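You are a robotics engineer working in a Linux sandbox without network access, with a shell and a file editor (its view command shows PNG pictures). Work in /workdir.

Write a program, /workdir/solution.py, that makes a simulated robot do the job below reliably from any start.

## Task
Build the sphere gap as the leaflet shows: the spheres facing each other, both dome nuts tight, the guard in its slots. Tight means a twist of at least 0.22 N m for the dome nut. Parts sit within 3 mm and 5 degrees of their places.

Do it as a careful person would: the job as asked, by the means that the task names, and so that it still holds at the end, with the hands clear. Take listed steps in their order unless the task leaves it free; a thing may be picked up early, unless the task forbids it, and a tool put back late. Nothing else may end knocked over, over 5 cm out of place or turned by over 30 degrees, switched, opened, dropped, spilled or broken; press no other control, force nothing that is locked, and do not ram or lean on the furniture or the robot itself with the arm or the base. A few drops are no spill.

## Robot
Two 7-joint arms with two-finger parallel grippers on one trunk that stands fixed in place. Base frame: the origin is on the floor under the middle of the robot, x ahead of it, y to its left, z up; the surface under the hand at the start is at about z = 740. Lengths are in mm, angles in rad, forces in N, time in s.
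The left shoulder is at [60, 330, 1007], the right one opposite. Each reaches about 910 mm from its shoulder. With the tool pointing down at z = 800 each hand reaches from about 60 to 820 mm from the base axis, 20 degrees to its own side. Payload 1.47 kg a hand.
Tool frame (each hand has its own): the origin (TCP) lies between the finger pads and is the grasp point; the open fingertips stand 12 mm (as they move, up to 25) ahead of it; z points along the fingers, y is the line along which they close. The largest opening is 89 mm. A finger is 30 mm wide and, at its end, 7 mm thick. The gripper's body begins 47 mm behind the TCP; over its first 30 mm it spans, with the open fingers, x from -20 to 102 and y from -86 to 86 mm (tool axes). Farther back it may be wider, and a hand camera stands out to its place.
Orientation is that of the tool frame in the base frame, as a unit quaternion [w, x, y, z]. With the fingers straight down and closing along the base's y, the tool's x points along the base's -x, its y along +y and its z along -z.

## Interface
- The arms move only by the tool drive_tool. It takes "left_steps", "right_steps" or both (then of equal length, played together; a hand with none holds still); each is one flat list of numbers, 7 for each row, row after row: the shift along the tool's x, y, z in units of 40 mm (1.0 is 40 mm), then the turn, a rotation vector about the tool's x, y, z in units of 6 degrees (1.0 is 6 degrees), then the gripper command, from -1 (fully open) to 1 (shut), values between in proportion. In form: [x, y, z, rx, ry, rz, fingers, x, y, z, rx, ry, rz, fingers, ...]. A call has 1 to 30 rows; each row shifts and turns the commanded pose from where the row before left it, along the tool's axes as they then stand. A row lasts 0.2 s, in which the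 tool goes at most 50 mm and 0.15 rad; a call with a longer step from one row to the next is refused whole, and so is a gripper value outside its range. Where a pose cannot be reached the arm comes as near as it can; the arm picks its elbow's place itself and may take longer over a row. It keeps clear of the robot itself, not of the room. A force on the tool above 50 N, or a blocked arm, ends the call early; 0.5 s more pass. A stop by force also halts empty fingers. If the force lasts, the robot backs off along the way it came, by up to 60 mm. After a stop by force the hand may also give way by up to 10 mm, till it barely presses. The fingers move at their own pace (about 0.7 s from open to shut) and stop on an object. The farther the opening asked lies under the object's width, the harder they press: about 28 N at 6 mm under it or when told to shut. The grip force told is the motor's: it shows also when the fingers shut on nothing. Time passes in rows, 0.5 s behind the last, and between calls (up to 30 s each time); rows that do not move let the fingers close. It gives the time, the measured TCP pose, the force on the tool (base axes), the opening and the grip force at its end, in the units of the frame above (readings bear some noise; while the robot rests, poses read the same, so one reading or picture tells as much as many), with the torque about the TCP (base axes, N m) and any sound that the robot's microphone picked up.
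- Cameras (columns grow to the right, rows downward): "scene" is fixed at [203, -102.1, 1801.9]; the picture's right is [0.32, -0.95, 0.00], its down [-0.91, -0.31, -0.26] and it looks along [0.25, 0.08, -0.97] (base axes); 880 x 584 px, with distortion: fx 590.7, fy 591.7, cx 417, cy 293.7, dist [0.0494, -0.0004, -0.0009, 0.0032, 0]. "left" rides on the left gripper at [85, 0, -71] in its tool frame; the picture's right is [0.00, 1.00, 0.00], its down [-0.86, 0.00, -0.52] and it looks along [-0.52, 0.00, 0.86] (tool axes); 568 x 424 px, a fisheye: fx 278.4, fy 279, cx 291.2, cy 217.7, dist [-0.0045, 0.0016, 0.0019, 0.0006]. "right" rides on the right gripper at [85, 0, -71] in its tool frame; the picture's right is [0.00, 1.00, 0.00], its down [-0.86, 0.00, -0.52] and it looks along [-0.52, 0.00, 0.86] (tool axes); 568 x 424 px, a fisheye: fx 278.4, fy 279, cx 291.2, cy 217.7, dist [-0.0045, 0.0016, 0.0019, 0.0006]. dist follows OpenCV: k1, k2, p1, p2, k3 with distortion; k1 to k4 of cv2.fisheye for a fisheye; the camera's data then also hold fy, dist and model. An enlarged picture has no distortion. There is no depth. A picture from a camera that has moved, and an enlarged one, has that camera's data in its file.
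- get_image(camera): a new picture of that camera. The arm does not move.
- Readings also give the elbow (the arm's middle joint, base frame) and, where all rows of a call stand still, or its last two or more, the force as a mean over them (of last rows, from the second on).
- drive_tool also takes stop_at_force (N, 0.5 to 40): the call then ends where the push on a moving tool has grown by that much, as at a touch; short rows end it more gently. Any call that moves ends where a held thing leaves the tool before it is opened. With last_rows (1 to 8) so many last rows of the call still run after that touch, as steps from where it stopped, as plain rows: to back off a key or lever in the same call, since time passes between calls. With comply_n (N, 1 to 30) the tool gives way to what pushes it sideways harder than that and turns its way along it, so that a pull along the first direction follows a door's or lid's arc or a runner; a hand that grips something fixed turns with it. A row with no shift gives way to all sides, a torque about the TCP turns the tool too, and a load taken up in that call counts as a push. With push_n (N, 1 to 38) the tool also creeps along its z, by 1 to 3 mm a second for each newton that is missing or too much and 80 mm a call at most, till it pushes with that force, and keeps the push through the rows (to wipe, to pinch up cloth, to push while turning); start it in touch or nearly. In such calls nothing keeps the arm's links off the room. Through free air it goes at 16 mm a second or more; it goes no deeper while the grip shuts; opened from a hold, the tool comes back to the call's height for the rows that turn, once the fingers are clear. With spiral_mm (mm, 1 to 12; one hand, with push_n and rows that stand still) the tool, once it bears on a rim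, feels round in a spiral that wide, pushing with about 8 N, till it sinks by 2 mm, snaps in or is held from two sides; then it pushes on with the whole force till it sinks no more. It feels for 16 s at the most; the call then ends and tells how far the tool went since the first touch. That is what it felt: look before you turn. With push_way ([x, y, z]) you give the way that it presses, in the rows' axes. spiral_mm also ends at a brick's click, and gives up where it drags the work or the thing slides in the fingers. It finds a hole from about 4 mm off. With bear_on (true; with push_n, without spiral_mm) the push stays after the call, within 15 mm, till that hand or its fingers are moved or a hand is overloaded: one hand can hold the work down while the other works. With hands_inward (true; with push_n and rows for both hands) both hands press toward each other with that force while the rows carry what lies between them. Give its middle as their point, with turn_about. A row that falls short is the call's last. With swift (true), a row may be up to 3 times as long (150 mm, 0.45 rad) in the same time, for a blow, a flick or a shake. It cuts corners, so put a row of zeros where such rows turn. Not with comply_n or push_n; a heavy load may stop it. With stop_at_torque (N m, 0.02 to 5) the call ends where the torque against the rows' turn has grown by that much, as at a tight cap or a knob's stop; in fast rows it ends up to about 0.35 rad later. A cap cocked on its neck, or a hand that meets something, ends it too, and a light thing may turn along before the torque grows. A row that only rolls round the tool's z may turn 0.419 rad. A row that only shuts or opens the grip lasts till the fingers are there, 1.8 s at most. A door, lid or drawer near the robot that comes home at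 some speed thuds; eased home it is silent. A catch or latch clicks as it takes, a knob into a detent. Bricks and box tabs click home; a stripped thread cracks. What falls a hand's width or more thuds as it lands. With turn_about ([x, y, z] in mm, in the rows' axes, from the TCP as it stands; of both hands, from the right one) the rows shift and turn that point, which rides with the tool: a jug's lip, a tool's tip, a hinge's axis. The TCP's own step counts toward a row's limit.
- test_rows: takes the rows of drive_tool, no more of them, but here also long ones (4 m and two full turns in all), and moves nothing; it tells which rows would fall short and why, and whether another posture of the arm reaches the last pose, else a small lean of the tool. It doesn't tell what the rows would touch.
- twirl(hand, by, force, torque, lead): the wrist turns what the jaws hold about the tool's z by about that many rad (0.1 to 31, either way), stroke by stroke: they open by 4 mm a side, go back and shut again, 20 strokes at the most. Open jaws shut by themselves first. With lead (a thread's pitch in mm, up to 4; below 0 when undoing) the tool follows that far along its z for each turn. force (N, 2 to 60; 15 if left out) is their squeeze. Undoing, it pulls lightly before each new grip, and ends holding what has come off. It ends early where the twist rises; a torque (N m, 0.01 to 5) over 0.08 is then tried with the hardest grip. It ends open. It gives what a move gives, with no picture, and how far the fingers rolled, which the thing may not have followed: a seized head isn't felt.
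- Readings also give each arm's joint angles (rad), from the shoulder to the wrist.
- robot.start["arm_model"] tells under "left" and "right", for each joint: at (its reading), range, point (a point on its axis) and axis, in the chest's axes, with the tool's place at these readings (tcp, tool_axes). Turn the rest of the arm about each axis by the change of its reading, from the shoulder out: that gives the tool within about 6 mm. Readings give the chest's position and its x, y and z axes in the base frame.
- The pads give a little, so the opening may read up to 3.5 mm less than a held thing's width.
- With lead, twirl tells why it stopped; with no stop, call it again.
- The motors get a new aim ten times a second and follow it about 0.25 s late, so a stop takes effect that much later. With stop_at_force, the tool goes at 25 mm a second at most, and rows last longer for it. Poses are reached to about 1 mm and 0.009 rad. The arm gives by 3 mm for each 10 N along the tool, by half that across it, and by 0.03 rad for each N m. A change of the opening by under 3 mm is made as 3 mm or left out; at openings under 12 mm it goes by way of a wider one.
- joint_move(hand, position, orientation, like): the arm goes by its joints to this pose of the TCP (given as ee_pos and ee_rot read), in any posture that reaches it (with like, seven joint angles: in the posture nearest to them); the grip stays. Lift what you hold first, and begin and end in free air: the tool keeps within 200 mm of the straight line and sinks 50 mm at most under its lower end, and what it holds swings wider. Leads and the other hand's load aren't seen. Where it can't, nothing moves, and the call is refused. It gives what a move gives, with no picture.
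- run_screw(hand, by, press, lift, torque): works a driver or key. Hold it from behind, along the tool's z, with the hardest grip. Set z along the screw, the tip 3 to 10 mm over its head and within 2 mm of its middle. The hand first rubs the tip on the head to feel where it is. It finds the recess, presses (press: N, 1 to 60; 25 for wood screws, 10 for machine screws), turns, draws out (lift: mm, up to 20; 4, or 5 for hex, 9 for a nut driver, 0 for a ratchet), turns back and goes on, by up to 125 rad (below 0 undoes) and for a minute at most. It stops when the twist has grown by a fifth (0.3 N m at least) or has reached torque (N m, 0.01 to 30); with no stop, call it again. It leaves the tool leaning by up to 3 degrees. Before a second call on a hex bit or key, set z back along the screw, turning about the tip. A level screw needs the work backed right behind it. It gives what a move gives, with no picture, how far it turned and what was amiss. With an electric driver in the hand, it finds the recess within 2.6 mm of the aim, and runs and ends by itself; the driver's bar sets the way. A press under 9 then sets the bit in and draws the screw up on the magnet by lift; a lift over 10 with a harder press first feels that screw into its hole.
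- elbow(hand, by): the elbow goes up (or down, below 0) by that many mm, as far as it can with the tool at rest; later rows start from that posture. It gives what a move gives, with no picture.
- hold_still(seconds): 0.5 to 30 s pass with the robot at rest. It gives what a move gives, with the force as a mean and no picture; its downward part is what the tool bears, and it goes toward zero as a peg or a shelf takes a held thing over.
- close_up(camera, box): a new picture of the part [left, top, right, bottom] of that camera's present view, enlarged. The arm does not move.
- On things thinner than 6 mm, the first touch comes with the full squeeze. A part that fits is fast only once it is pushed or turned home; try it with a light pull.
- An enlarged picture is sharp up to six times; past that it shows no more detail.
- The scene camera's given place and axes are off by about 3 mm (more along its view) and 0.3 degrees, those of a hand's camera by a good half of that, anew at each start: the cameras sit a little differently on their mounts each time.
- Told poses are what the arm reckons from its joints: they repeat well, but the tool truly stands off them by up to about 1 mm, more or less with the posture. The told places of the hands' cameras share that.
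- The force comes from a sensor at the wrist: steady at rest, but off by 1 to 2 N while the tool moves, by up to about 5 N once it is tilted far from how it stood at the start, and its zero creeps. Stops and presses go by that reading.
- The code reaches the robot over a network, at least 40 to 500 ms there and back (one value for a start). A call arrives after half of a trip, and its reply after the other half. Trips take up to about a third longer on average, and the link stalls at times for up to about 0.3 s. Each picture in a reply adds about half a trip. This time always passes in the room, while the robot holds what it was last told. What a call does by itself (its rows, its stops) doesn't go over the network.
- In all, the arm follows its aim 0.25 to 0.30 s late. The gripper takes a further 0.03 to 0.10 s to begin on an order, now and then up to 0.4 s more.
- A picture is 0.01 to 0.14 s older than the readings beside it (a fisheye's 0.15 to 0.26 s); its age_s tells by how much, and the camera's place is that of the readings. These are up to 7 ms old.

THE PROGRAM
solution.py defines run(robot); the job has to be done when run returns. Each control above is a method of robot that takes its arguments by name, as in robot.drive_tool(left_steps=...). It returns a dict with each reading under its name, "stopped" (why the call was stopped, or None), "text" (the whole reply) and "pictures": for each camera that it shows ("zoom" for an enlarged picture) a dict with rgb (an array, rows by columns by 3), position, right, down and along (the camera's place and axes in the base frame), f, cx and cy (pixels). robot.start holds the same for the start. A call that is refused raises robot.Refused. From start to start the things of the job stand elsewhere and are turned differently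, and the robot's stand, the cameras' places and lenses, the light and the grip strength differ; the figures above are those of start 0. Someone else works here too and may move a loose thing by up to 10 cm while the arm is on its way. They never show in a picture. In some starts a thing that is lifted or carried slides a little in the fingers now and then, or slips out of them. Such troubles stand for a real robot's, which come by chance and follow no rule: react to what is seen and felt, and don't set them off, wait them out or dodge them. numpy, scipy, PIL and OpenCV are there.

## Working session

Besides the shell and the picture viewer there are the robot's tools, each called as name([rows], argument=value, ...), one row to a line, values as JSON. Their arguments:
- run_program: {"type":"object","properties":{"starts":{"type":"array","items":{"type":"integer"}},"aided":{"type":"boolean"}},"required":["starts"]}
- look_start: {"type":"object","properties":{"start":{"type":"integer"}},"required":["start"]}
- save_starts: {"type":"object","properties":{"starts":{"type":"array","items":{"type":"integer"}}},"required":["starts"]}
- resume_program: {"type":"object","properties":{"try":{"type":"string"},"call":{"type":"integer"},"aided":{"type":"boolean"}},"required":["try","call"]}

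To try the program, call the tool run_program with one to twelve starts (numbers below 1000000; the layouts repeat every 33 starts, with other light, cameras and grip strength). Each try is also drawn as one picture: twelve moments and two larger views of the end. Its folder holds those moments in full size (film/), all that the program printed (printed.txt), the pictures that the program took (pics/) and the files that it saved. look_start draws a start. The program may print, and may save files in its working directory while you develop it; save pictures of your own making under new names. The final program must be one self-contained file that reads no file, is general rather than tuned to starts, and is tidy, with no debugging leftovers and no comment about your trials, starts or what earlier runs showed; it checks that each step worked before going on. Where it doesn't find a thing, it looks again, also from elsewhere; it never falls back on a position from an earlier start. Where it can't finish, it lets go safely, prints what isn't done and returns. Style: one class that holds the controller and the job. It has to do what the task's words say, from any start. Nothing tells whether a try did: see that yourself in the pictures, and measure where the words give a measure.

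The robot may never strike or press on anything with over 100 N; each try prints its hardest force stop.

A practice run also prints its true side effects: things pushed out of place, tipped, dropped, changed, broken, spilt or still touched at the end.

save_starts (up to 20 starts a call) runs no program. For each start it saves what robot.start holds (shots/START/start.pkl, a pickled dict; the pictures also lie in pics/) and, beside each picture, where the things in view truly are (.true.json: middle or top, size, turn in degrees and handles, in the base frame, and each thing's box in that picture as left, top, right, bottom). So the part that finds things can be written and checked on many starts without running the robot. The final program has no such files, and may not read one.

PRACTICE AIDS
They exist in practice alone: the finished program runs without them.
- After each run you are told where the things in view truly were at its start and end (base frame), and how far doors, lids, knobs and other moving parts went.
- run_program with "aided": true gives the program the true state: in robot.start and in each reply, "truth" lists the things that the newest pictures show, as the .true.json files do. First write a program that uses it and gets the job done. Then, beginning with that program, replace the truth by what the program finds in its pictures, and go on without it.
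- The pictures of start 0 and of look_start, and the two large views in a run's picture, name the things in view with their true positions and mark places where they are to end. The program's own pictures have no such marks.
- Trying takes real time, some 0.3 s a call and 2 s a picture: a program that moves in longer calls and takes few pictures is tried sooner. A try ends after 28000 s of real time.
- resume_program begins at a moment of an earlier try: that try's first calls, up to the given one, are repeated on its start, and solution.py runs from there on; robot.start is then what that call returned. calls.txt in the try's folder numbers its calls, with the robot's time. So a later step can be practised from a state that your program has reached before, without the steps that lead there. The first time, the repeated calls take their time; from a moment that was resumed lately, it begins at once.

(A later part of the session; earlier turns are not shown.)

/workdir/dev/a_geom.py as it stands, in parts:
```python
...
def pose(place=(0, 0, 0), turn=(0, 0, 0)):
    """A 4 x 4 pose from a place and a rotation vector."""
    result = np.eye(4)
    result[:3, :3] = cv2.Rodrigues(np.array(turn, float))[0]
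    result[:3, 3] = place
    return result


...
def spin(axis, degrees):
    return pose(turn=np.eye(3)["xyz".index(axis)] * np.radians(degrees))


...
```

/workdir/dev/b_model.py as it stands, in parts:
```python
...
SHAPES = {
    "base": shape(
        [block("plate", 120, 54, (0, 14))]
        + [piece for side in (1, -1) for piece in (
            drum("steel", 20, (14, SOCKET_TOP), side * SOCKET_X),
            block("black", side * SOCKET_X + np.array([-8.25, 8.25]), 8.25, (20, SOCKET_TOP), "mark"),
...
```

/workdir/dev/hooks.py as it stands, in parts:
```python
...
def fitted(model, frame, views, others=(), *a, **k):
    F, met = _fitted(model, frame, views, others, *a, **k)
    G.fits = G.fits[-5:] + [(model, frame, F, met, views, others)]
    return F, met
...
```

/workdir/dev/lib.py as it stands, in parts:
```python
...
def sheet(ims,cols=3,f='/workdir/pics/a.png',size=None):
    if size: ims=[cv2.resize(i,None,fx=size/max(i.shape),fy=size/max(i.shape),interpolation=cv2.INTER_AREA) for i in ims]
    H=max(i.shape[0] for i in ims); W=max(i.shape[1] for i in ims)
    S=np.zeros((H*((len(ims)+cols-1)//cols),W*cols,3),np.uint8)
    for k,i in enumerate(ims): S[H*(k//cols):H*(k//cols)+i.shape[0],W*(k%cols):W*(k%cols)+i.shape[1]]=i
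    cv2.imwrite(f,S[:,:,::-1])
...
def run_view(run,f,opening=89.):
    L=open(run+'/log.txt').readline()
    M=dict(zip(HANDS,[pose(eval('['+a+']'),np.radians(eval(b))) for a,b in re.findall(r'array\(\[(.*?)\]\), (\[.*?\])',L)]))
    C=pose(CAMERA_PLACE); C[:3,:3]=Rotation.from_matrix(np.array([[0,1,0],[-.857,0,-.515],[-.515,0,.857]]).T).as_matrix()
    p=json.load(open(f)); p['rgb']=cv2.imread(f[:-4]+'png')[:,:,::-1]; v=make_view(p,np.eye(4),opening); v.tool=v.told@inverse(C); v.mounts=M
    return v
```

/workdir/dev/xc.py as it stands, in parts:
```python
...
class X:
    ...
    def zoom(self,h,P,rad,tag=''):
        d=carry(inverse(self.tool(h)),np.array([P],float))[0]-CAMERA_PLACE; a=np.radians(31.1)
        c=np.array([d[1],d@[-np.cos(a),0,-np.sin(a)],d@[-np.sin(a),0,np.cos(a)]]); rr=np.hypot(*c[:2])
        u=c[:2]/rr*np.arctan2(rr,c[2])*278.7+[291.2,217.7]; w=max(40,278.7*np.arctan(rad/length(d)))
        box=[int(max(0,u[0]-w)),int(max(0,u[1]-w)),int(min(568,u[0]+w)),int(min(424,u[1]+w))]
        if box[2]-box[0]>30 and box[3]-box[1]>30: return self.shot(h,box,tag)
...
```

```bash
cd /workdir; cat dev/lib.py dev/t14.py dev/t10.py dev/ov.py; ls runs runs/019*
```

```text
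import glob,pickle,time,os,sys
for _f in sorted(glob.glob('/workdir/dev/[a-z]_*.py')): exec(compile(open(_f).read(),_f,'exec'))
np.set_printoptions(precision=2,suppress=True,linewidth=170)
def load(s):
    V=pickle.load(open(sorted(glob.glob(f'/workdir/runs/*_start{s}/views.pkl'))[-1],'rb'))
    out=[]
    for p in V:
        v=make_view(p,p['tool'],p['opening']); v.tag=p['tag']; v.side=p['hand']; out.append(v)
    T={}
    for p in V:
        for t in p['truth']: T[(t['name'],tuple(t['centre']))]=t
    return out,list(T.values())
def draw(view,things,others=(),scale=1):
    im=cv2.resize(np.ascontiguousarray(view.rgb),None,fx=scale,fy=scale,interpolation=cv2.INTER_CUBIC)
    for m,F in things:
        l=outline(m,F,view,others)
        for p in (pixels(view,l.places)+0.5)*scale-0.5: cv2.circle(im,(int(p[0]*16),int(p[1]*16)),12,(0,255,0),-1,cv2.LINE_AA,4)
    return im
def sheet(ims,cols=3,f='/workdir/pics/a.png',size=None):
    if size: ims=[cv2.resize(i,None,fx=size/max(i.shape),fy=size/max(i.shape),interpolation=cv2.INTER_AREA) for i in ims]
    H=max(i.shape[0] for i in ims); W=max(i.shape[1] for i in ims)
    S=np.zeros((H*((len(ims)+cols-1)//cols),W*cols,3),np.uint8)
    for k,i in enumerate(ims): S[H*(k//cols):H*(k//cols)+i.shape[0],W*(k%cols):W*(k%cols)+i.shape[1]]=i
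    cv2.imwrite(f,S[:,:,::-1])
NAMES={'electrode post':'post','sphere electrode':'electrode','dome nut':'nut','spark guard':'guard','electrode holder':'holder'}
MID={'post':62,'electrode':4.5,'nut':12,'guard':84,'holder':20}
def truth_frames(t):
    k=NAMES[t['name']]; B=pose(t['centre'])@spin('z',t['yaw']); c=pose((0,0,-MID[k]))
    if k=='electrode': return [B@spin('y',90-p)@c for p in (4,-4,0,-12,12,-20,20)]
    if k=='post' and t['tilt']>3: return [B@spin('y',r)@spin('x',s*t['tilt'])@c for s in (1,-1) for r in (0,15,-15)]
    return [B@c]
STARTS=[99,103,104,108,112,113,117,119,121,126,130]
def true_base(T):
    h=[t for t in T if t['name']=='arrester housing'][0]['centre']; return pose((h[0]-20,h[1]+410,740))@spin('z',90)
def prepared(s):
    """wide views, calibrated and painted"""
    V,T=load(s); W=[v for v in V if v.tag=='wide']; B=true_base(T); out={}
    for h in HANDS:
        mine=[v for v in W if v.side==h]; C,Bh=camera_mount(B,mine,[v for v in V if v.side==h and v.tag=='base']); out[h]=(C,Bh)
        tint=table_tint(mine)
        for v in V:
            if v.side==h: v.camera=v.told@C
        for v in mine:
            read_paints(v,tint); v.open[covered(v,carry(v.tool,HM.skin),HM.parts)]=0
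    return V,W,T,out
HM=shape(hand_pieces(89)[:-5],6)
ALL=list(range(99,132)); ALL[ALL.index(122)]=23
def prep(s):
    """like prepared, with the calibration cached"""
    V,T=load(s); W=[v for v in V if v.tag=='wide']; B=true_base(T); f=f'/workdir/dev/cache/{s}.pkl'
    if not os.path.exists(f):
        pickle.dump({h:camera_mount(B,[v for v in W if v.side==h],[v for v in V if v.side==h and v.tag=='base']) for h in HANDS},open(f,'wb'))
    out=pickle.load(open(f,'rb'))
    for h in HANDS:
        for v in V:
            if v.side==h: v.camera=v.told@out[h][0]
    painted(W,B[:3,3])
    return V,W,T,out
def miss(k,F,T):
    """(mm, degrees) off the truth"""
    if k=='base': B=true_base(T); return length(F[:3,3]-B[:3,3]),np.degrees(np.arccos(min(1,abs(F[:3,0]@B[:3,0]))))
    best=(999,999)
    for t in T:
        if NAMES.get(t['name'],t['name'])!=k: continue
        y=np.radians(t['yaw']); X=np.array([np.cos(y),np.sin(y),0]); ang=lambda c:np.degrees(np.arccos(np.clip(c,-1,1)))
        if k=='leaflet': d=length(carry(F@spin('x',30),np.array([[0,96.5,133]]))[0]-t['centre']); a=ang(F[:3,0]@X)
        else:
            d=length(carry(F,np.array([[0,0,MID[k]]]))[0]-t['centre'])
            if k=='electrode': a=ang(unit(F[:3,2]*(1,1,0))@X)
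            elif k=='nut': a=ang(F[2,2])
            elif k=='holder': a=ang(F[:3,0]@X)
            else: a=max(ang(abs(unit(F[:3,0]*(1,1,0))@X)),abs(ang(F[2,2])-t['tilt']))
        if d<best[0]: best=(d,a)
    return best
import json,re
def run_views(run,k):
    """the k-th tour of eight wide views of a run (0 = the first full one), painted"""
    run=sorted(glob.glob(f'/workdir/runs/*{run}*'))[-1]; fs=[f for f in sorted(glob.glob(run+'/pics/*_left.json')+glob.glob(run+'/pics/*_right.json')) if '/000_' not in f][4:][8*k:8*k+8]
    L=open(run+'/log.txt').readline(); B=pose([float(x) for x in re.search(r'base \[(.*?)\]',L)[1].split()])@spin('z',90)
    M=dict(zip(HANDS,[pose(eval('['+a+']'),np.radians(eval(b))) for a,b in re.findall(r'array\(\[(.*?)\]\), (\[.*?\])',L)]))
    C=pose(CAMERA_PLACE); C[:3,:3]=Rotation.from_matrix(np.array([[0,1,0],[-.857,0,-.515],[-.515,0,.857]]).T).as_matrix(); V=[]
    for f in fs:
        p=json.load(open(f)); p['rgb']=cv2.imread(f[:-4]+'png')[:,:,::-1]; v=make_view(p,np.eye(4),89.); v.tool=v.told@inverse(C); v.side=f.split('_')[-1][:-5]; v.camera=v.told@M[v.side]; V.append(v)
    return painted(V,B[:3,3]),thing('base',B,True)
def run_view(run,f,opening=89.):
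    L=open(run+'/log.txt').readline()
    M=dict(zip(HANDS,[pose(eval('['+a+']'),np.radians(eval(b))) for a,b in re.findall(r'array\(\[(.*?)\]\), (\[.*?\])',L)]))
    C=pose(CAMERA_PLACE); C[:3,:3]=Rotation.from_matrix(np.array([[0,1,0],[-.857,0,-.515],[-.515,0,.857]]).T).as_matrix()
    p=json.load(open(f)); p['rgb']=cv2.imread(f[:-4]+'png')[:,:,::-1]; v=make_view(p,np.eye(4),opening); v.tool=v.told@inverse(C); v.mounts=M
    return v
from lib import *
D=[]
for s,place,yaw,bx,back in ((104,(509,-246),-158,490,8),(126,(503,-187),104,540,8),(112,(359,-26),113,490,10)):
    run=glob.glob(f'/workdir/runs/019_start{s}')[0]; Z=sorted(glob.glob(run+'/pics/*zoom.json'))
    def V(fs,sides):
        out=[]
        for f,h in zip(fs,sides): v=run_view(run,f,84.); v.camera=v.told@v.mounts[h]; out.append(v)
        return out
    D.append((pose((*place,740))@spin('z',yaw),V(Z[-back:-back+2],['right']*2)))
    D.append((pose((bx,40,754))@spin('z',90),V(Z[-2:],['left','right'])))
def model(p):
    top,th,hl,hw,kr,kt,y0,y1,wall=p
    return shape([block("glass", hl, hw, (top-th, top), "clear"), drum("black", kr, (top, kt))]
        + [piece for side in (1, -1) for piece in (
            block("glass", hl, side * (hw-wall/2) + np.array([-wall/2, wall/2]), (0, top-th), "clear"),
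            block("yellow", hl+0.2, side * (hw-wall/2) + np.array([-wall/2-.2, wall/2+.2]), (y0, y1)))], 3)
probes=lambda *a:None
def score(p,show=False):
    m=model(p); r=[fitted(m,F,V,(),3,(1,1,0.01,1e-3,1e-3,0.02)) for F,V in D]
    if show:
        print([round(x[1],2) for x in r],[fitted(m,F,V,(),5,(2,2,2,.03,.03,0.05))[0][2,3].round(1) for F,V in D]); sheet([draw(v,[(m,x[0])]) for x,(F,V) in zip(r,D) for v in V][:6],3,size=560)
    return np.mean([x[1] for x in r])
p=np.array([148,3.5,40,34,11,167.7,20.4,28,4.]); best=score(p,True)
for it,st in enumerate((1,0.5,0.3)):
    for i in range(len(p)):
        for sg in (1,-1):
            while True:
                q=p.copy(); q[i]+=sg*st; sc=score(q)
                if sc>best+0.0005: p,best=q,sc
                else: break
    print(p,best,flush=True)
score(p,True)
from lib import *
exec(open('/workdir/dev/xarm.py').read())
args=sys.argv[1:]
SS=ALL[int(args[0][1])::2] if args[0][0]=='p' else [int(a) for a in args]
class Fake(SphereGapBuilder):
    def __init__(s,found):
        st={'chest position':[0,0,1007],'chest axes':np.eye(3),'arm_model':ARM_MODEL,'left_gripper_width':89,'right_gripper_width':89}
        super().__init__(Record(start=st)); s.q={h:s.arms[h].zero for h in HANDS}
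        s.T={h:s.arms[h].chest@s.arms[h].tool for h in HANDS}
        s.things=[thing(k,F@spin('z',180*(k=='base' and F[1,0]<0)),k not in STEPS) for k,F in found]; s.base=s.things[0]
        for t in s.things: settle(t)
        for st in SURVEY+((-150,340,294),):
            for h in HANDS:
                G=resting_pose(h,s.base.frame[:3,3],s.arms[h],*st); l=leg(s.arms[h],s.q[h],s.T[h],G)
                if l is None: print('survey leg fails',h,st); continue
                s.q[h],s.T[h]=l.joints,G
    def np(s,k):
        try: return s.next_plan(k)
        except RuntimeError: return None
    def tool(s,h): return s.T[h]
    def joints(s,h): return s.q[h]
for s in SS:
    g=Fake(pickle.load(open(f'cache/found{s}.pkl','rb'))); out=f'{s} '; t0=time.time()
    for n in range(12):
        k=g.still_to_do()
        if k is None: break
        p=g.np(k)
        if p is None: out+=f'NO PLAN {k}'; break
        t1=tilt_of(-(p.part.frame@p.grip.tool)[:3,2]); t2=tilt_of(-(p.option.frame@p.grip.tool)[:3,2])
        out+=('' if p.seating else '*')+f'{p.part.kind[0]}{p.hand[0].upper()}{p.cost:.0f}'+(f'({t1:.0f}/{t2:.0f})' if max(t1,t2)>13 else '')+(f'w{p.grip.width:.0f}' if p.grip.width!=GRIPS[p.part.kind][0][1] else '')+('!' if g.care<1 else '')+' '
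        p.part.frame=p.option.frame; p.part.fixed=p.seating; p.part.tight=True
    print(out,'%.0fs'%(time.time()-t0),flush=True)
import sys,glob,cv2,numpy as np
run=sorted(glob.glob('/workdir/runs/*'+sys.argv[1]+'*'))[-1]; ims=[cv2.imread(glob.glob(f'{run}/ov{int(n):03d}_*')[0]) for n in sys.argv[2].split(',')]
W=int(sys.argv[3]) if len(sys.argv)>3 else 1700
rows=[[]]
for n,i in zip(sys.argv[2].split(','),ims):
    cv2.putText(i,n,(4,20),0,0.7,(0,255,255),2)
    if sum(j.shape[1] for j in rows[-1])+i.shape[1]>W and rows[-1]: rows.append([])
    rows[-1].append(i)
W=max(sum(j.shape[1] for j in r) for r in rows); out=[]
for r in rows:
    S=np.zeros((max(j.shape[0] for j in r),W,3),np.uint8); x=0
    for j in r: S[:j.shape[0],x:x+j.shape[1]]=j; x+=j.shape[1]
    out.append(S)
cv2.imwrite('/workdir/pics/a.png',np.vstack(out))
runs:
002_start1
004_start0
005_start0
006_start0
007_start0
007_start23
008_start103
008_start104
008_start108
008_start112
008_start113
008_start117
008_start119
008_start121
008_start126
008_start130
008_start99
009_start2
010_start2
011_start2
012_start2
013_start2
014_start2
015_start2
016_start100
016_start101
016_start102
016_start105
016_start106
016_start107
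016_start109
016_start110
016_start111
016_start114
016_start115
017_start116
017_start118
017_start120
017_start123
017_start124
017_start125
017_start127
017_start128
017_start129
017_start131
018_start120
018_start126
019_start102
019_start104
019_start112
019_start126

runs/019_start102:
calls.txt
film
film.png
log.txt
ov001_survey.jpg
ov002_confirm.jpg
ov003_confirm.jpg
ov004_load.jpg
ov005_load.jpg
ov006_load.jpg
ov007_seated.jpg
ov008_confirm.jpg
ov009_confirm.jpg
ov010_load.jpg
ov011_load.jpg
ov012_seated.jpg
ov013_confirm.jpg
ov014_confirm.jpg
ov015_load.jpg
ov016_load.jpg
ov017_seated.jpg
ov018_confirm.jpg
ov019_confirm.jpg
ov020_load.jpg
ov021_load.jpg
ov022_seated.jpg
ov023_confirm.jpg
ov024_confirm.jpg
ov025_load.jpg
ov026_load.jpg
ov027_seated.jpg
ov028_confirm.jpg
ov029_confirm.jpg
ov030_load.jpg
ov031_confirm.jpg
ov032_confirm.jpg
ov033_confirm.jpg
ov034_load.jpg
ov035_load.jpg
ov036_seated.jpg
ov037_confirm.jpg
ov038_confirm.jpg
ov039_load.jpg
ov040_load.jpg
ov041_seated.jpg
ov042_seated.jpg
ov043_survey.jpg
pics
printed.txt
solution.py

runs/019_start104:
calls.txt
film
film.png
log.txt
ov001_survey.jpg
ov002_confirm.jpg
ov003_confirm.jpg
ov004_load.jpg
ov005_confirm.jpg
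ov006_confirm.jpg
ov007_confirm.jpg
ov008_load.jpg
ov009_load.jpg
ov010_seated.jpg
ov011_confirm.jpg
ov012_confirm.jpg
ov013_load.jpg
ov014_load.jpg
ov015_seated.jpg
ov016_confirm.jpg
ov017_confirm.jpg
ov018_load.jpg
ov019_load.jpg
ov020_seated.jpg
ov021_confirm.jpg
ov022_confirm.jpg
ov023_load.jpg
ov024_load.jpg
ov025_seated.jpg
ov026_confirm.jpg
ov027_confirm.jpg
ov028_load.jpg
ov029_load.jpg
ov030_seated.jpg
ov031_confirm.jpg
ov032_confirm.jpg
ov033_load.jpg
ov034_load.jpg
ov035_seated.jpg
ov036_confirm.jpg
ov037_confirm.jpg
ov038_load.jpg
ov039_load.jpg
ov040_seated.jpg
pics
printed.txt
solution.py

runs/019_start112:
calls.txt
film
film.png
log.txt
ov001_survey.jpg
ov002_confirm.jpg
ov003_confirm.jpg
ov004_load.jpg
ov005_load.jpg
ov006_seated.jpg
ov007_confirm.jpg
ov008_confirm.jpg
ov009_load.jpg
ov010_load.jpg
ov011_seated.jpg
ov012_confirm.jpg
ov013_confirm.jpg
ov014_load.jpg
ov015_load.jpg
ov016_seated.jpg
ov017_confirm.jpg
ov018_confirm.jpg
ov019_load.jpg
ov020_load.jpg
ov021_seated.jpg
ov022_confirm.jpg
ov023_confirm.jpg
ov024_load.jpg
ov025_load.jpg
ov026_seated.jpg
ov027_confirm.jpg
ov028_confirm.jpg
ov029_load.jpg
ov030_load.jpg
ov031_seated.jpg
ov032_confirm.jpg
ov033_confirm.jpg
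ov034_load.jpg
ov035_load.jpg
ov036_load.jpg
ov037_seated.jpg
pics
printed.txt
solution.py

runs/019_start126:
calls.txt
film
film.png
log.txt
ov001_survey.jpg
ov002_confirm.jpg
ov003_confirm.jpg
ov004_load.jpg
ov005_load.jpg
ov006_seated.jpg
ov007_confirm.jpg
ov008_confirm.jpg
ov009_load.jpg
ov010_load.jpg
ov011_seated.jpg
ov012_confirm.jpg
ov013_confirm.jpg
ov014_load.jpg
ov015_load.jpg
ov016_seated.jpg
ov017_confirm.jpg
ov018_confirm.jpg
ov019_load.jpg
ov020_load.jpg
ov021_seated.jpg
ov022_confirm.jpg
ov023_confirm.jpg
ov024_load.jpg
ov025_load.jpg
ov026_seated.jpg
ov027_confirm.jpg
ov028_confirm.jpg
ov029_load.jpg
ov030_load.jpg
ov031_seated.jpg
ov032_confirm.jpg
ov033_confirm.jpg
ov034_load.jpg
ov035_load.jpg
ov036_seated.jpg
pics
printed.txt
solution.py
```

```bash
cd /workdir; cat runs/019_start102/log.txt | cut -c1-210; cat runs/019_start102/printed.txt | tail -5
```

```text
  22   16   44 base [490.3  39.6 740. ] {'left': (array([-1. ,  0.7,  0.9]), [-0.03, -0.04, -0.02]), 'right': (array([-0.4, -0.1,  1.4]), [0.08, -0.08, -0.01])}
  23   20   73 survey base[490.3  39.6 756.6] t0 y90 ; leaflet[712.7  41.6 873.8] t29 y-84 ; holder[427.3 285.5 760. ] t0 y-84 ERR[ 0.3 -0.5  0. ] tru; guard[ 502.8 -160.3  823.9] t0 y-19 ERR[-0.2  0.7 -0.1] tr
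  23   20   85 PLAN seat left post[315.4 161.  802. ] t0 y148 -> [490.1 114.6 756. ] cost 0.5 care 1.0 w24 open 44 depth 8 tilt 0/0 yaw 148/90
  26   46  109  confirm 2.0 ov002 d[ 1.5 -0.9 -0.1] r[ 0.  -0.2 -0.7] met 0.53 n9 fresh 0.60 ERR[-0.1 -0.9  0. ] true t0 y-33
  29   50  115  confirm 0.2 ov003 d[-0.  -0.1  0. ] r[-0.  -0.1 -0.2] met 0.52 n2 fresh 0.56 ERR[-0.2 -1.   0. ] true t0 y-33
  33   54  118  pick True width 23.9 [0.1, -0.3, 0.1] inhand true [-0.5 -0.3 54.9] est [-0.6 -0.2 54.9]
  37   58  126  sight 1.8 ov004 d[-0.7  1.4 -0.5] r[ 0.   0.2 -0.3] met 0.53 n2 w 23.9 ERR[-0.3  1.1 -0.2] true t1 y-90 inhand true [-0.9  0.2 55.2] est [-2.   0.5 55.4]
  43   62  134  sight 2.2 ov005 d[ 1.3 -0.2  0. ] r[-0.1 -0.8 -0.3] met 0.66 n2 w 23.9 ERR[ 0.3  1.2 -0.7] true t1 y-89 inhand true [-0.5 -0.5 54.7] est [-1.8 -0.8 55.4]
  47   67  140  lower 14.3 [0.3, 0.5, -2.4] stopped in row 8 (
  53   70  150  sight 0.6 ov006 d[-0.2 -0.3  0.3] r[ 0.1 -0.1 -0.1] met 0.67 n2 w 23.9 ERR[ 0.1  0.7 -0.4] true t0 y-89 inhand true [-0.8 -0.5 54.7] est [-1.5 -0.6 55.1]
  57   77  159  lower 0.1 [1.4, 0.4, -1.9] stopped in row 19 
  61   80  164  seated post#[490.  115.1 817.5] t0 y90 ov007 d[-0.2  0.5 -0.6] r[-0.3  0.   0.1] met 0.65 n2 ERR[ 0.   0.1 -0.5] true t0 y-89
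  63   87  175 PLAN seat left post[311.6 285.6 802. ] t0 y-97 -> [490.4 -35.4 756. ] cost 0.9 care 1.0 w24 open 44 depth 8 tilt 0/0 yaw -97/-90
  66   95  184  confirm 1.7 ov008 d[-0.7 -0.8 -0. ] r[ 0.1 -0.1 -1.4] met 0.49 n9 fresh 0.61 ERR[-0.1 -0.3  0. ] true t0 y-99
  69   99  188  confirm 0.5 ov009 d[-0.2 -0.4  0. ] r[ 0.1 -0.1  0.1] met 0.60 n2 fresh 0.62 ERR[-0.3 -0.7  0. ] true t0 y-99
  73  103  193  pick True width 23.9 [0.1, -0.2, 0.2] inhand true [ 0.   0.4 53.9] est [-0.7  0.2 53.9]
  77  108  204  sight 1.1 ov010 d[-0.1  1.  -0.2] r[-0.1 -0.1  0.2] met 0.58 n2 w 23.9 ERR[ 0.4 -0.  -0.2] true t0 y-90 inhand true [ 0.3 -0.3 53.9] est [ 0.3  0.1 54.1]
  83  112  211  sight 1.4 ov011 d[ 0.2 -0.7  1. ] r[ 0.1 -0.3 -0.4] met 0.62 n2 w 23.9 ERR[ 0.3 -0.5  0.6] true t0 y-90 inhand true [ 0.1 -0.  53.7] est [-0.4  0.3 53.1]
  87  119  221  lower 0.8 [0.1, 0.2, -1.8] stopped in row 20 
  91  122  226  seated post#[490.6 -35.9 819. ] t0 y-90 ov012 d[-0.1 -0.4  0.2] r[ 0.  -0.   0.3] met 0.60 n2 ERR[ 0.6 -0.9  1. ] true t0 y-90
  93  127  237 PLAN seat right electrode[402.7 -54.  756.9] t85 y99 -> [490.5 -35.9 868. ] cost 3.8 care 1.0 w24 open 44 depth 4 tilt 15/1 yaw 99/90
  96  136  246  confirm 1.2 ov013 d[ 0.2  0.6 -1. ] r[-0.4 -0.4 -0.1] met 0.55 n9 fresh 0.55 ERR[-0.   0.6 -0.5] true t4 y99
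  99  140  250  confirm 1.2 ov014 d[ 0.1  1.  -1.1] r[ 0.2 -0.4 -0.1] met 0.61 n2 fresh 0.56 ERR[ 0.   1.6 -0.3] true t4 y99
 103  144  254  pick True width 23.6 [-0.6, -0.1, -0.1] inhand true [-47.7   0.4  19.9] est [-49.3   0.2  20.4]
 107  148  263  sight 2.1 ov015 d[ 0.1 -1.6  0.7] r[-0.4 -0.   0.2] met 0.66 n2 w 23.6 ERR[-0.3 -0.8 -0.1] true t16 y91 inhand true [-48.4  -0.1  19.6] est [-47.7   0.2  19.7]
 113  152  271  sight 1.0 ov016 d[-0.1 -0.6  0.4] r[ 0.2 -0.  -0.1] met 0.63 n2 w 23.6 ERR[-0.3 -1.   0.6] true t15 y90 inhand true [-48.1  -0.   19.8] est [-47.1   0.3  19.3]
 117  159  279  lower 0.2 [-0.7, 0.1, 0.5] stopped in row 18 
 121  161  285  seated electrode#[490.6 -30.9 867.8] t90 y91 ov017 d[ 0.2  0.5 -0.5] r[-0.1 -0.   0.4] met 0.67 n2 ERR[-0.4  0.1  0.8] true t17 y91
 123  165  290 PLAN seat left electrode[422.6 280.7 774.2] t88 y-85 -> [489.9 115.2 866.5] cost 1.8 care 1.0 w24 open 44 depth 9 tilt 2/1 yaw -85/-90
 126  170  297  confirm 5.2 ov018 d[ 1.7 -1.5  2.4] r[1.9 0.5 1.6] met 0.51 n9 fresh 0.70 ERR[ 1.3 -1.7 -0.4] true t0 y-84
 129  174  300  confirm 1.6 ov019 d[-0.2 -0.8 -0.5] r[-0.2 -0.3  0.6] met 0.55 n2 fresh 0.64 ERR[ 1.  -2.5 -0.9] true t0 y-84
 133  178  304  pick True width 23.9 [0.1, 0.5, 0.5] inhand true [-53.9   0.2  15.6] est [-55.4   0.1  16.5]
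 137  183  314  sight 2.3 ov020 d[-1.4  0.3  1.4] r[ 0.5 -0.  -0.2] met 0.71 n2 w 23.9 ERR[-1.5 -1.   0.3] true t1 y-90 inhand true [-54.1   0.2  15.3] est [-55.1  -1.3  15.1]
 143  187  320  sight 2.4 ov021 d[ 1.   1.8 -1. ] r[ 0.2  0.  -0.2] met 0.70 n2 w 23.9 ERR[-0.1  0.1 -0.3] true t0 y-90 inhand true [-53.4  -0.2  15.7] est [-53.3  -0.2  16. ]
 147  194  328  lower 0.0 [0.0, 0.5, 0.7] stopped in row 19 
 151  197  333  seated electrode#[490.  110.1 866.7] t90 y-90 ov022 d[ 0.2 -0.5 -0.3] r[ 0.8  0.1 -0. ] met 0.66 n2 ERR[ 0.   0.1 -0.3] true t0 y-90
 153  200  337 PLAN seat right nut[ 388.3 -211.   751.9] t0 y-125 -> [490.5 -35.9 877. ] cost 1.2 care 1.0 w33 open 53 depth 7 tilt 0/0 yaw 60/75
 156  205  344  confirm 1.0 ov023 d[ 0.4  0.9 -0.1] r[ 0.  -0.  -0.1] met 0.52 n9 fresh 0.49 ERR[ 0.7  0.9 -0.1] true t0 y37
 159  208  348  confirm 1.0 ov024 d[ 0.8  0.5 -0. ] r[0.  0.  0.2] met 0.64 n2 fresh 0.57 ERR[ 1.5  1.4 -0.1] true t0 y37
 163  213  352  pick True width 34.1 [0.0, 0.1, -0.3] inhand true [ 0.8  0.2 15. ] est [ 0.2  0.  15.1]
 167  218  364  sight 0.7 ov025 d[-0.1 -0.4 -0.5] r[ 0.1 -0.   0. ] met 0.69 n2 w 34.1 ERR[ 0.3 -0.2  0. ] true t0 y52 inhand true [ 0.6  0.3 15.6] est [ 0.7 -0.1 15.6]
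 173  222  370  sight 1.2 ov026 d[-0.3 -0.8  0.8] r[ 0.1 -0.   0. ] met 0.69 n2 w 34.1 ERR[ 0.1 -0.6  0.9] true t0 y52 inhand true [ 1.   0.3 15.7] est [ 1.5  0.1 14.8]
 177  227  378  lower -0.2 [-1.1, 0.3, -0.2] stopped in row 10 
 181  230  384  seated nut#[490.5 -35.9 888.8] t0 y-110 ov027 d[-0.2  0.   0.1] r[-0.   0.   0.1] met 0.67 n2 ERR[ 0.5 -0.9  0.8] true t0 y52
 189  244  397   roll -0.1 yaw -10.9 z 937.2 w 43.7 [0.1, 0.1, 0.2] [-0.02, 0.02, 0.02] None
 193  255  415   roll 255.0 yaw 94.6 z 905.6 w 33.5 [-0.8, 0.4, 0.4] [-0.06, 0.04, 0.01] None
 195  260  420   roll -254.7 yaw -10.4 z 906.3 w 44.0 [-0.1, -0.3, -0.1] [0.04, -0.04, 0.01] None
 199  271  439   roll 255.0 yaw 94.5 z 905.2 w 33.2 [-0.2, -0.4, 0.4] [0.03, -0.08, 0.04] None
 201  275  443   roll -254.9 yaw -10.6 z 906.6 w 44.0 [0.0, 0.2, 0.0] [-0.04, 0.02, 0.0] None
 205  286  460   roll 255.0 yaw 94.5 z 905.6 w 34.1 [0.2, 0.0, 0.1] [0.0, -0.15, 0.04] None
 207  291  465   roll -254.9 yaw -10.4 z 906.7 w 44.0 [-0.5, 0.5, 0.6] [-0.07, -0.07, 0.02] None
 211  301  482   roll 255.0 yaw 94.9 z 905.4 w 34.1 [-0.3, 0.2, 0.0] [0.02, -0.04, 0.02] None
 213  306  487   roll -254.4 yaw -10.7 z 905.9 w 44.3 [-0.5, 0.1, 0.2] [-0.03, -0.07, 0.02] None
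 217  313  497   roll 255.0 yaw -54.2 z 906.1 w 32.9 [-0.1, -0.1, 1.2] [-0.01, -0.12, -0.02] stopped in row 12 
 220  316  500   roll -0.2 yaw -74.9 z 906.4 w 44.3 [-0.4, 0.2, -0.2] [-0.03, -0.06, 0.01] None
 224  320  505   roll 1.5 yaw -76.0 z 902.0 w 33.2 [0.0, 0.2, 3.1] [-0.02, -0.02, 0.07] None
 225  321  507   roll 1.5 yaw -77.3 z 902.0 w 33.2 [0.2, 0.5, 1.1] [0.02, -0.05, 0.11] None
 226  322  508   roll 1.5 yaw -78.9 z 902.0 w 33.2 [0.4, 0.6, 0.2] [-0.05, -0.03, 0.16] None
 227  322  509   roll 1.5 yaw -80.2 z 902.0 w 33.2 [0.4, 0.3, 0.3] [-0.02, 0.0, 0.17] None
 228  323  510   roll 1.5 yaw -81.8 z 902.0 w 33.2 [0.1, 0.5, 0.4] [-0.01, 0.06, 0.19] None
 229  324  512   roll 1.5 yaw -83.4 z 901.9 w 33.2 [-0.3, 0.3, 0.5] [-0.02, -0.07, 0.22] None
 230  325  514   roll 1.5 yaw -84.7 z 901.9 w 33.2 [-0.4, 0.3, 0.5] [-0.03, -0.1, 0.22] None
 231  326  515   roll 1.5 yaw -86.3 z 901.9 w 33.2 [0.1, 0.3, 0.3] [-0.04, -0.03, 0.24] None
 232  326  517   roll 1.5 yaw -88.1 z 901.9 w 33.2 [0.2, 0.3, 0.2] [-0.01, -0.02, 0.05] None
 233  327  518   roll 1.5 yaw -89.7 z 902.0 w 33.2 [1.7, 0.6, -0.1] [0.04, -0.08, 0.07] None
 234  328  520   roll 1.5 yaw -91.0 z 902.0 w 33.2 [0.3, 0.3, 0.2] [-0.02, -0.06, 0.07] None
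 235  329  521   roll 1.5 yaw -92.6 z 902.0 w 33.2 [0.1, -0.3, 0.0] [0.04, -0.07, 0.14] None
 236  330  523   roll 1.5 yaw -93.8 z 901.9 w 33.2 [0.3, -0.1, 0.0] [0.01, -0.01, 0.18] None
 237  330  524   roll 1.5 yaw -95.3 z 901.9 w 33.2 [0.2, 0.1, -0.3] [-0.02, -0.03, 0.22] None
 238  331  525   roll 1.5 yaw -96.6 z 901.9 w 33.2 [0.2, 0.3, 0.1] [-0.06, -0.07, 0.26] None
 239  332  527   roll 1.5 yaw -98.1 z 901.9 w 33.2 [0.2, 0.0, 0.3] [-0.01, -0.04, 0.32] None
 240  333  528   roll 1.5 yaw -99.7 z 901.9 w 33.5 [0.4, 0.0, 0.1] [0.01, -0.02, 0.36] None
 241  334  530   roll -1.0 yaw -99.4 z 901.9 w 33.5 [0.5, 0.7, 0.4] [-0.05, -0.03, 0.07] None
 242  334  532   roll -1.0 yaw -98.4 z 901.9 w 33.5 [0.0, 0.7, 0.2] [-0.02, -0.02, -0.01] None
 243  335  534   roll -1.5 yaw -96.9 z 901.9 w 33.5 [-0.3, 0.8, 0.2] [-0.03, -0.05, 0.0] None
 247  344  543  tightened True
 247  344  551 PLAN PARK right nut[ 450.7 -287.2  751.9] t0 y155 -> [ 370.9 -240.7  740. ] cost 5.2 care 1.0 w33 open 53 depth 4 tilt 15/15 yaw -60/-60
 250  361  565  confirm 0.4 ov028 d[-0.2  0.1 -0.1] r[-0.   0.  -0.6] met 0.50 n9 fresh 0.49 ERR[ 0.5 -0.1 -0.1] true t0 y109
 253  364  570  confirm 0.5 ov029 d[-0.5 -0.  -0. ] r[-0. -0.  0.] met 0.57 n2 fresh 0.53 ERR[ 0.  -0.1 -0.1] true t0 y109
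 257  368  574  pick True width 33.2 [0.3, 0.6, 0.0] inhand true [-0.4  0.1 19.1] est [-0.5  0.  19.2]
 261  371  580  sight 0.4 ov030 d[ 0.3  0.2 -0.1] r[-0.2 -0.1 -0. ] met 0.61 n2 w 33.2 ERR[ 0.6 -0.3 -0.3] true t0 y109 inhand true [ 0.1  0.1 18.9] est [-0.4  0.4 19.3]
 265  376  587  lower -0.4 [0.5, 0.9, -0.1] stopped in row 10 
 270  379  592  confirm 0.8 ov031 d[-0.3  0.8 -0. ] r[-0.   0.  -0.1] met 0.67 n3 fresh 0.51 ERR[ 0.6 -0.1 -0.1] true t0 y110
 272  385  600 PLAN seat right nut[ 370.6 -240.1  751.9] t0 y155 -> [489.9 115.2 875.5] cost 2.0 care 1.0 w33 open 53 depth 7 tilt 0/0 yaw 135/101
 276  399  613  confirm 0.9 ov032 d[ 0.5 -0.4 -0.2] r[-0.   0.   0.7] met 0.67 n3 fresh 0.54 ERR[ 1.1 -0.5 -0.1] true t0 y110
 279  403  617  confirm 0.2 ov033 d[-0.1 -0.1 -0.1] r[0.  0.  0.2] met 0.54 n3 fresh 0.52 ERR[ 1.  -0.6 -0.1] true t0 y110
 283  407  621  pick True width 34.1 [-0.7, 0.0, 0.0] inhand true [-0.8 -0.  15.4] est [ 0.4 -0.3 15.5]
 287  414  632  sight 0.8 ov034 d[-0.4  0.7  0.2] r[ 0. -0. -0.] met 0.64 n2 w 34.1 ERR[-0.1 -0.2 -0. ] true t0 y75 inhand true [-0.5 -0.2 15.3] est [-0.4 -0.  15.3]
 293  418  639  sight 0.6 ov035 d[-0.2  0.4 -0.4] r[-0. -0. -0.] met 0.65 n2 w 34.1 ERR[ 0.1  0.5 -0.4] true t0 y75 inhand true [-0.4  0.4 15.3] est [-0.8  0.1 15.7]
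 297  423  645  lower 0.6 [-0.2, -0.1, 0.8] stopped in row 10 
 301  426  651  seated nut#[489.8 115.2 887.8] t0 y121 ov036 d[-0.  -0.2 -0.1] r[ 0.  0. -0.] met 0.63 n2 ERR[-0.2  0.2 -0.2] true t0 y75
 309  439  663   roll 0.1 yaw -71.6 z 936.8 w 44.3 [0.3, 0.6, 0.0] [-0.11, 0.07, -0.01] None
 313  450  678   roll 255.0 yaw 33.4 z 904.5 w 33.2 [-0.9, 2.6, 0.2] [0.1, 0.2, 0.0] None
 315  454  683   roll -255.1 yaw -71.4 z 905.4 w 44.0 [-0.1, 0.6, 0.1] [-0.1, 0.02, 0.0] None
 319  463  694   roll 255.0 yaw 33.6 z 905.8 w 34.1 [-0.9, 2.1, 0.0] [0.14, 0.17, -0.01] None
 321  467  698   roll -254.9 yaw -71.4 z 906.2 w 44.3 [0.3, 0.4, 0.0] [-0.07, 0.06, 0.0] None
 325  478  715   roll 255.0 yaw 33.4 z 905.2 w 34.1 [-0.8, 2.5, -0.1] [0.12, 0.22, 0.0] None
 327  483  719   roll -255.1 yaw -71.4 z 905.8 w 44.0 [0.2, 0.8, -0.2] [-0.13, 0.05, 0.0] None
 331  491  736   roll 255.0 yaw 33.4 z 905.6 w 33.2 [-0.5, 1.3, 0.0] [-0.01, 0.14, 0.0] None
 333  496  741   roll -255.1 yaw -71.0 z 905.9 w 43.7 [0.1, 0.5, 0.2] [-0.1, 0.04, -0.01] None
 337  503  751   roll 255.0 yaw -125.2 z 906.4 w 32.9 [0.0, 0.6, 0.5] [-0.16, 0.04, -0.02] stopped in row 15 
 340  509  757   roll 0.2 yaw 104.9 z 906.8 w 44.0 [0.2, 0.5, -0.3] [-0.1, 0.05, 0.0] None
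 344  513  761   roll 1.5 yaw 103.5 z 901.2 w 34.1 [-0.1, 0.7, 0.0] [-0.04, 0.02, 0.02] None
 345  514  763   roll 1.5 yaw 102.3 z 901.2 w 34.1 [-0.8, 0.4, 0.0] [-0.08, -0.01, 0.2] None
 346  514  764   roll 1.5 yaw 101.2 z 901.2 w 34.1 [-0.4, 0.3, -0.1] [-0.11, 0.07, 0.22] None
 347  515  765   roll 1.5 yaw 99.7 z 901.2 w 34.1 [-0.2, 0.4, -0.1] [-0.1, 0.06, 0.22] None
 348  516  767   roll 1.5 yaw 97.9 z 901.2 w 34.1 [0.1, 0.4, 0.1] [-0.08, 0.09, 0.2] None
 349  517  768   roll 1.5 yaw 96.5 z 901.2 w 33.5 [0.2, 0.7, 0.1] [-0.12, 0.07, 0.15] None
 350  518  769   roll 1.5 yaw 94.9 z 901.2 w 33.5 [0.2, 0.2, 0.1] [-0.03, 0.08, 0.13] None
 351  518  771   roll 1.5 yaw 93.2 z 901.1 w 33.5 [0.3, 0.5, 0.0] [-0.09, 0.09, 0.11] None
 352  519  772   roll 1.5 yaw 91.9 z 901.1 w 33.5 [0.2, 0.5, 0.0] [-0.09, 0.07, 0.1] None
 353  520  773   roll 1.5 yaw 90.4 z 901.1 w 33.2 [0.1, 0.2, 0.2] [-0.06, 0.07, 0.18] None
 354  521  775   roll 1.5 yaw 89.0 z 901.1 w 33.2 [0.2, 0.3, 0.1] [-0.08, 0.08, 0.24] None
 355  522  777   roll 1.5 yaw 87.7 z 901.1 w 33.5 [0.1, 0.3, -0.1] [-0.07, 0.06, 0.27] None
 356  522  778   roll 1.5 yaw 86.2 z 901.1 w 33.5 [0.0, 0.5, 0.2] [-0.1, 0.06, 0.3] None
 357  523  780   roll 1.5 yaw 84.7 z 901.1 w 33.5 [0.3, 0.3, 0.1] [-0.08, 0.1, 0.34] None
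 358  524  781   roll -1.0 yaw 85.1 z 901.2 w 33.5 [-0.7, 1.4, 0.9] [0.0, 0.16, -0.01] None
 359  525  782   roll -1.5 yaw 86.2 z 901.2 w 33.5 [-0.2, 0.7, 0.1] [-0.1, 0.09, -0.02] None
 363  534  791  tightened True
 363  534  791 PLAN seat right guard[ 502.8 -160.3  823.9] t0 y-19 -> [490.3  39.6 754. ] cost 1.3 care 1.0 w68 open 88 depth 12 tilt 15/15 yaw -19/-90
 367  544  800  confirm 0.5 ov037 d[ 0.3 -0.3 -0.6] r[ 0.   0.2 -0.1] met 0.40 n9 fresh 0.43 ERR[ 0.1  0.4 -0.1] true t0 y-20
 370  548  804  confirm 0.4 ov038 d[ 0.  -0.4 -0.1] r[0. 0. 0.] met 0.30 n2 fresh 0.33 ERR[ 0.2  0.  -0.1] true t0 y-20
 374  552  808  pick True width 67.9 [-0.4, -0.4, 1.0] inhand true [-14.8   0.1  59.5] est [-15.    0.2  59.6]
 378  558  818  sight 1.6 ov039 d[-0.3 -0.1 -1.3] r[ 0.  -0.3  0.1] met 0.49 n2 w 67.9 ERR[-0.2 -0.3 -2. ] true t0 y-90 inhand true [-14.7   0.1  58.9] est [-15.5  -0.1  60.8]
 384  565  830  sight 1.1 ov040 d[0.4 0.8 0.1] r[-0.2 -0.2 -0.1] met 0.52 n2 w 67.9 ERR[ 0.4 -0.4 -1.4] true t0 y-90 inhand true [-13.9  -0.1  59.6] est [-14.6   0.3  60.9]
 388  571  838  lower -1.5 [-1.7, -0.4, 0.8] stopped in row 14 
 392  574  843  seated guard[491.5  37.1 835. ] t1 y-90 ov041 d[ 0.8 -3.5 -1.3] r[-0.6 -0.4 -0.2] met 0.57 n1 ERR[ 1.5 -2.9 -3. ] true t0 y-90
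 412  601  888  seated guard#[490.7  40.2 836.2] t1 y90 ov042 d[-0.2  0.3  1.6] r[ 0.1 -0.5 -0.1] met 0.49 n2 ERR[ 0.7  0.2 -1.8] true t0 y-90
 412  601  888 survey base[490.3  39.6 756.6] t0 y90 ; post#[490.  115.1 817.5] t0 y90 ERR[ 0.   0.1 -0.5] tru; post#[490.6 -35.9 819. ] t0 y-90 ERR[ 0.6 -0.9  1. ] tru; electrode#[490.6 -30.9 867.8] t90 y91 ER
 412  601  888 END
Trouble: the guard is not in its seat.
The sphere gap is built.
```

```bash
cd /workdir/dev; cat > t15.py <<'E'
from lib import *
D=[]
for s,place,yaw,bx,back in ((104,(509,-246),-158,490,8),(126,(503,-187),104,540,8),(112,(359,-26),113,490,10)):
    run=glob.glob(f'/workdir/runs/019_start{s}')[0]; Z=sorted(glob.glob(run+'/pics/*zoom.json'))
    def V(fs,sides):
        out=[]
        for f,h in zip(fs,sides): v=run_view(run,f,84.); v.camera=v.told@v.mounts[h]; out.append(v)
        return out
    D.append((pose((*place,740))@spin('z',yaw),V(Z[-back:-back+2],['right']*2)))
    D.append((pose((bx,40,754))@spin('z',90),V(Z[-2:],['left','right'])))
m=SHAPES['guard']
ims=[]
for F,V in D[:2]:
    F2=fitted(m,F,V,(),3,(1,1,0.01,1e-3,1e-3,0.02))[0]
    for v in V:
        print(v.rgb.shape)
        ims.append(np.ascontiguousarray(v.rgb))
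sheet(ims,2,size=800)
E
timeout 300 python3 t15.py
```

```text
(568, 568, 3)
(568, 568, 3)
(568, 568, 3)
(568, 568, 3)
```

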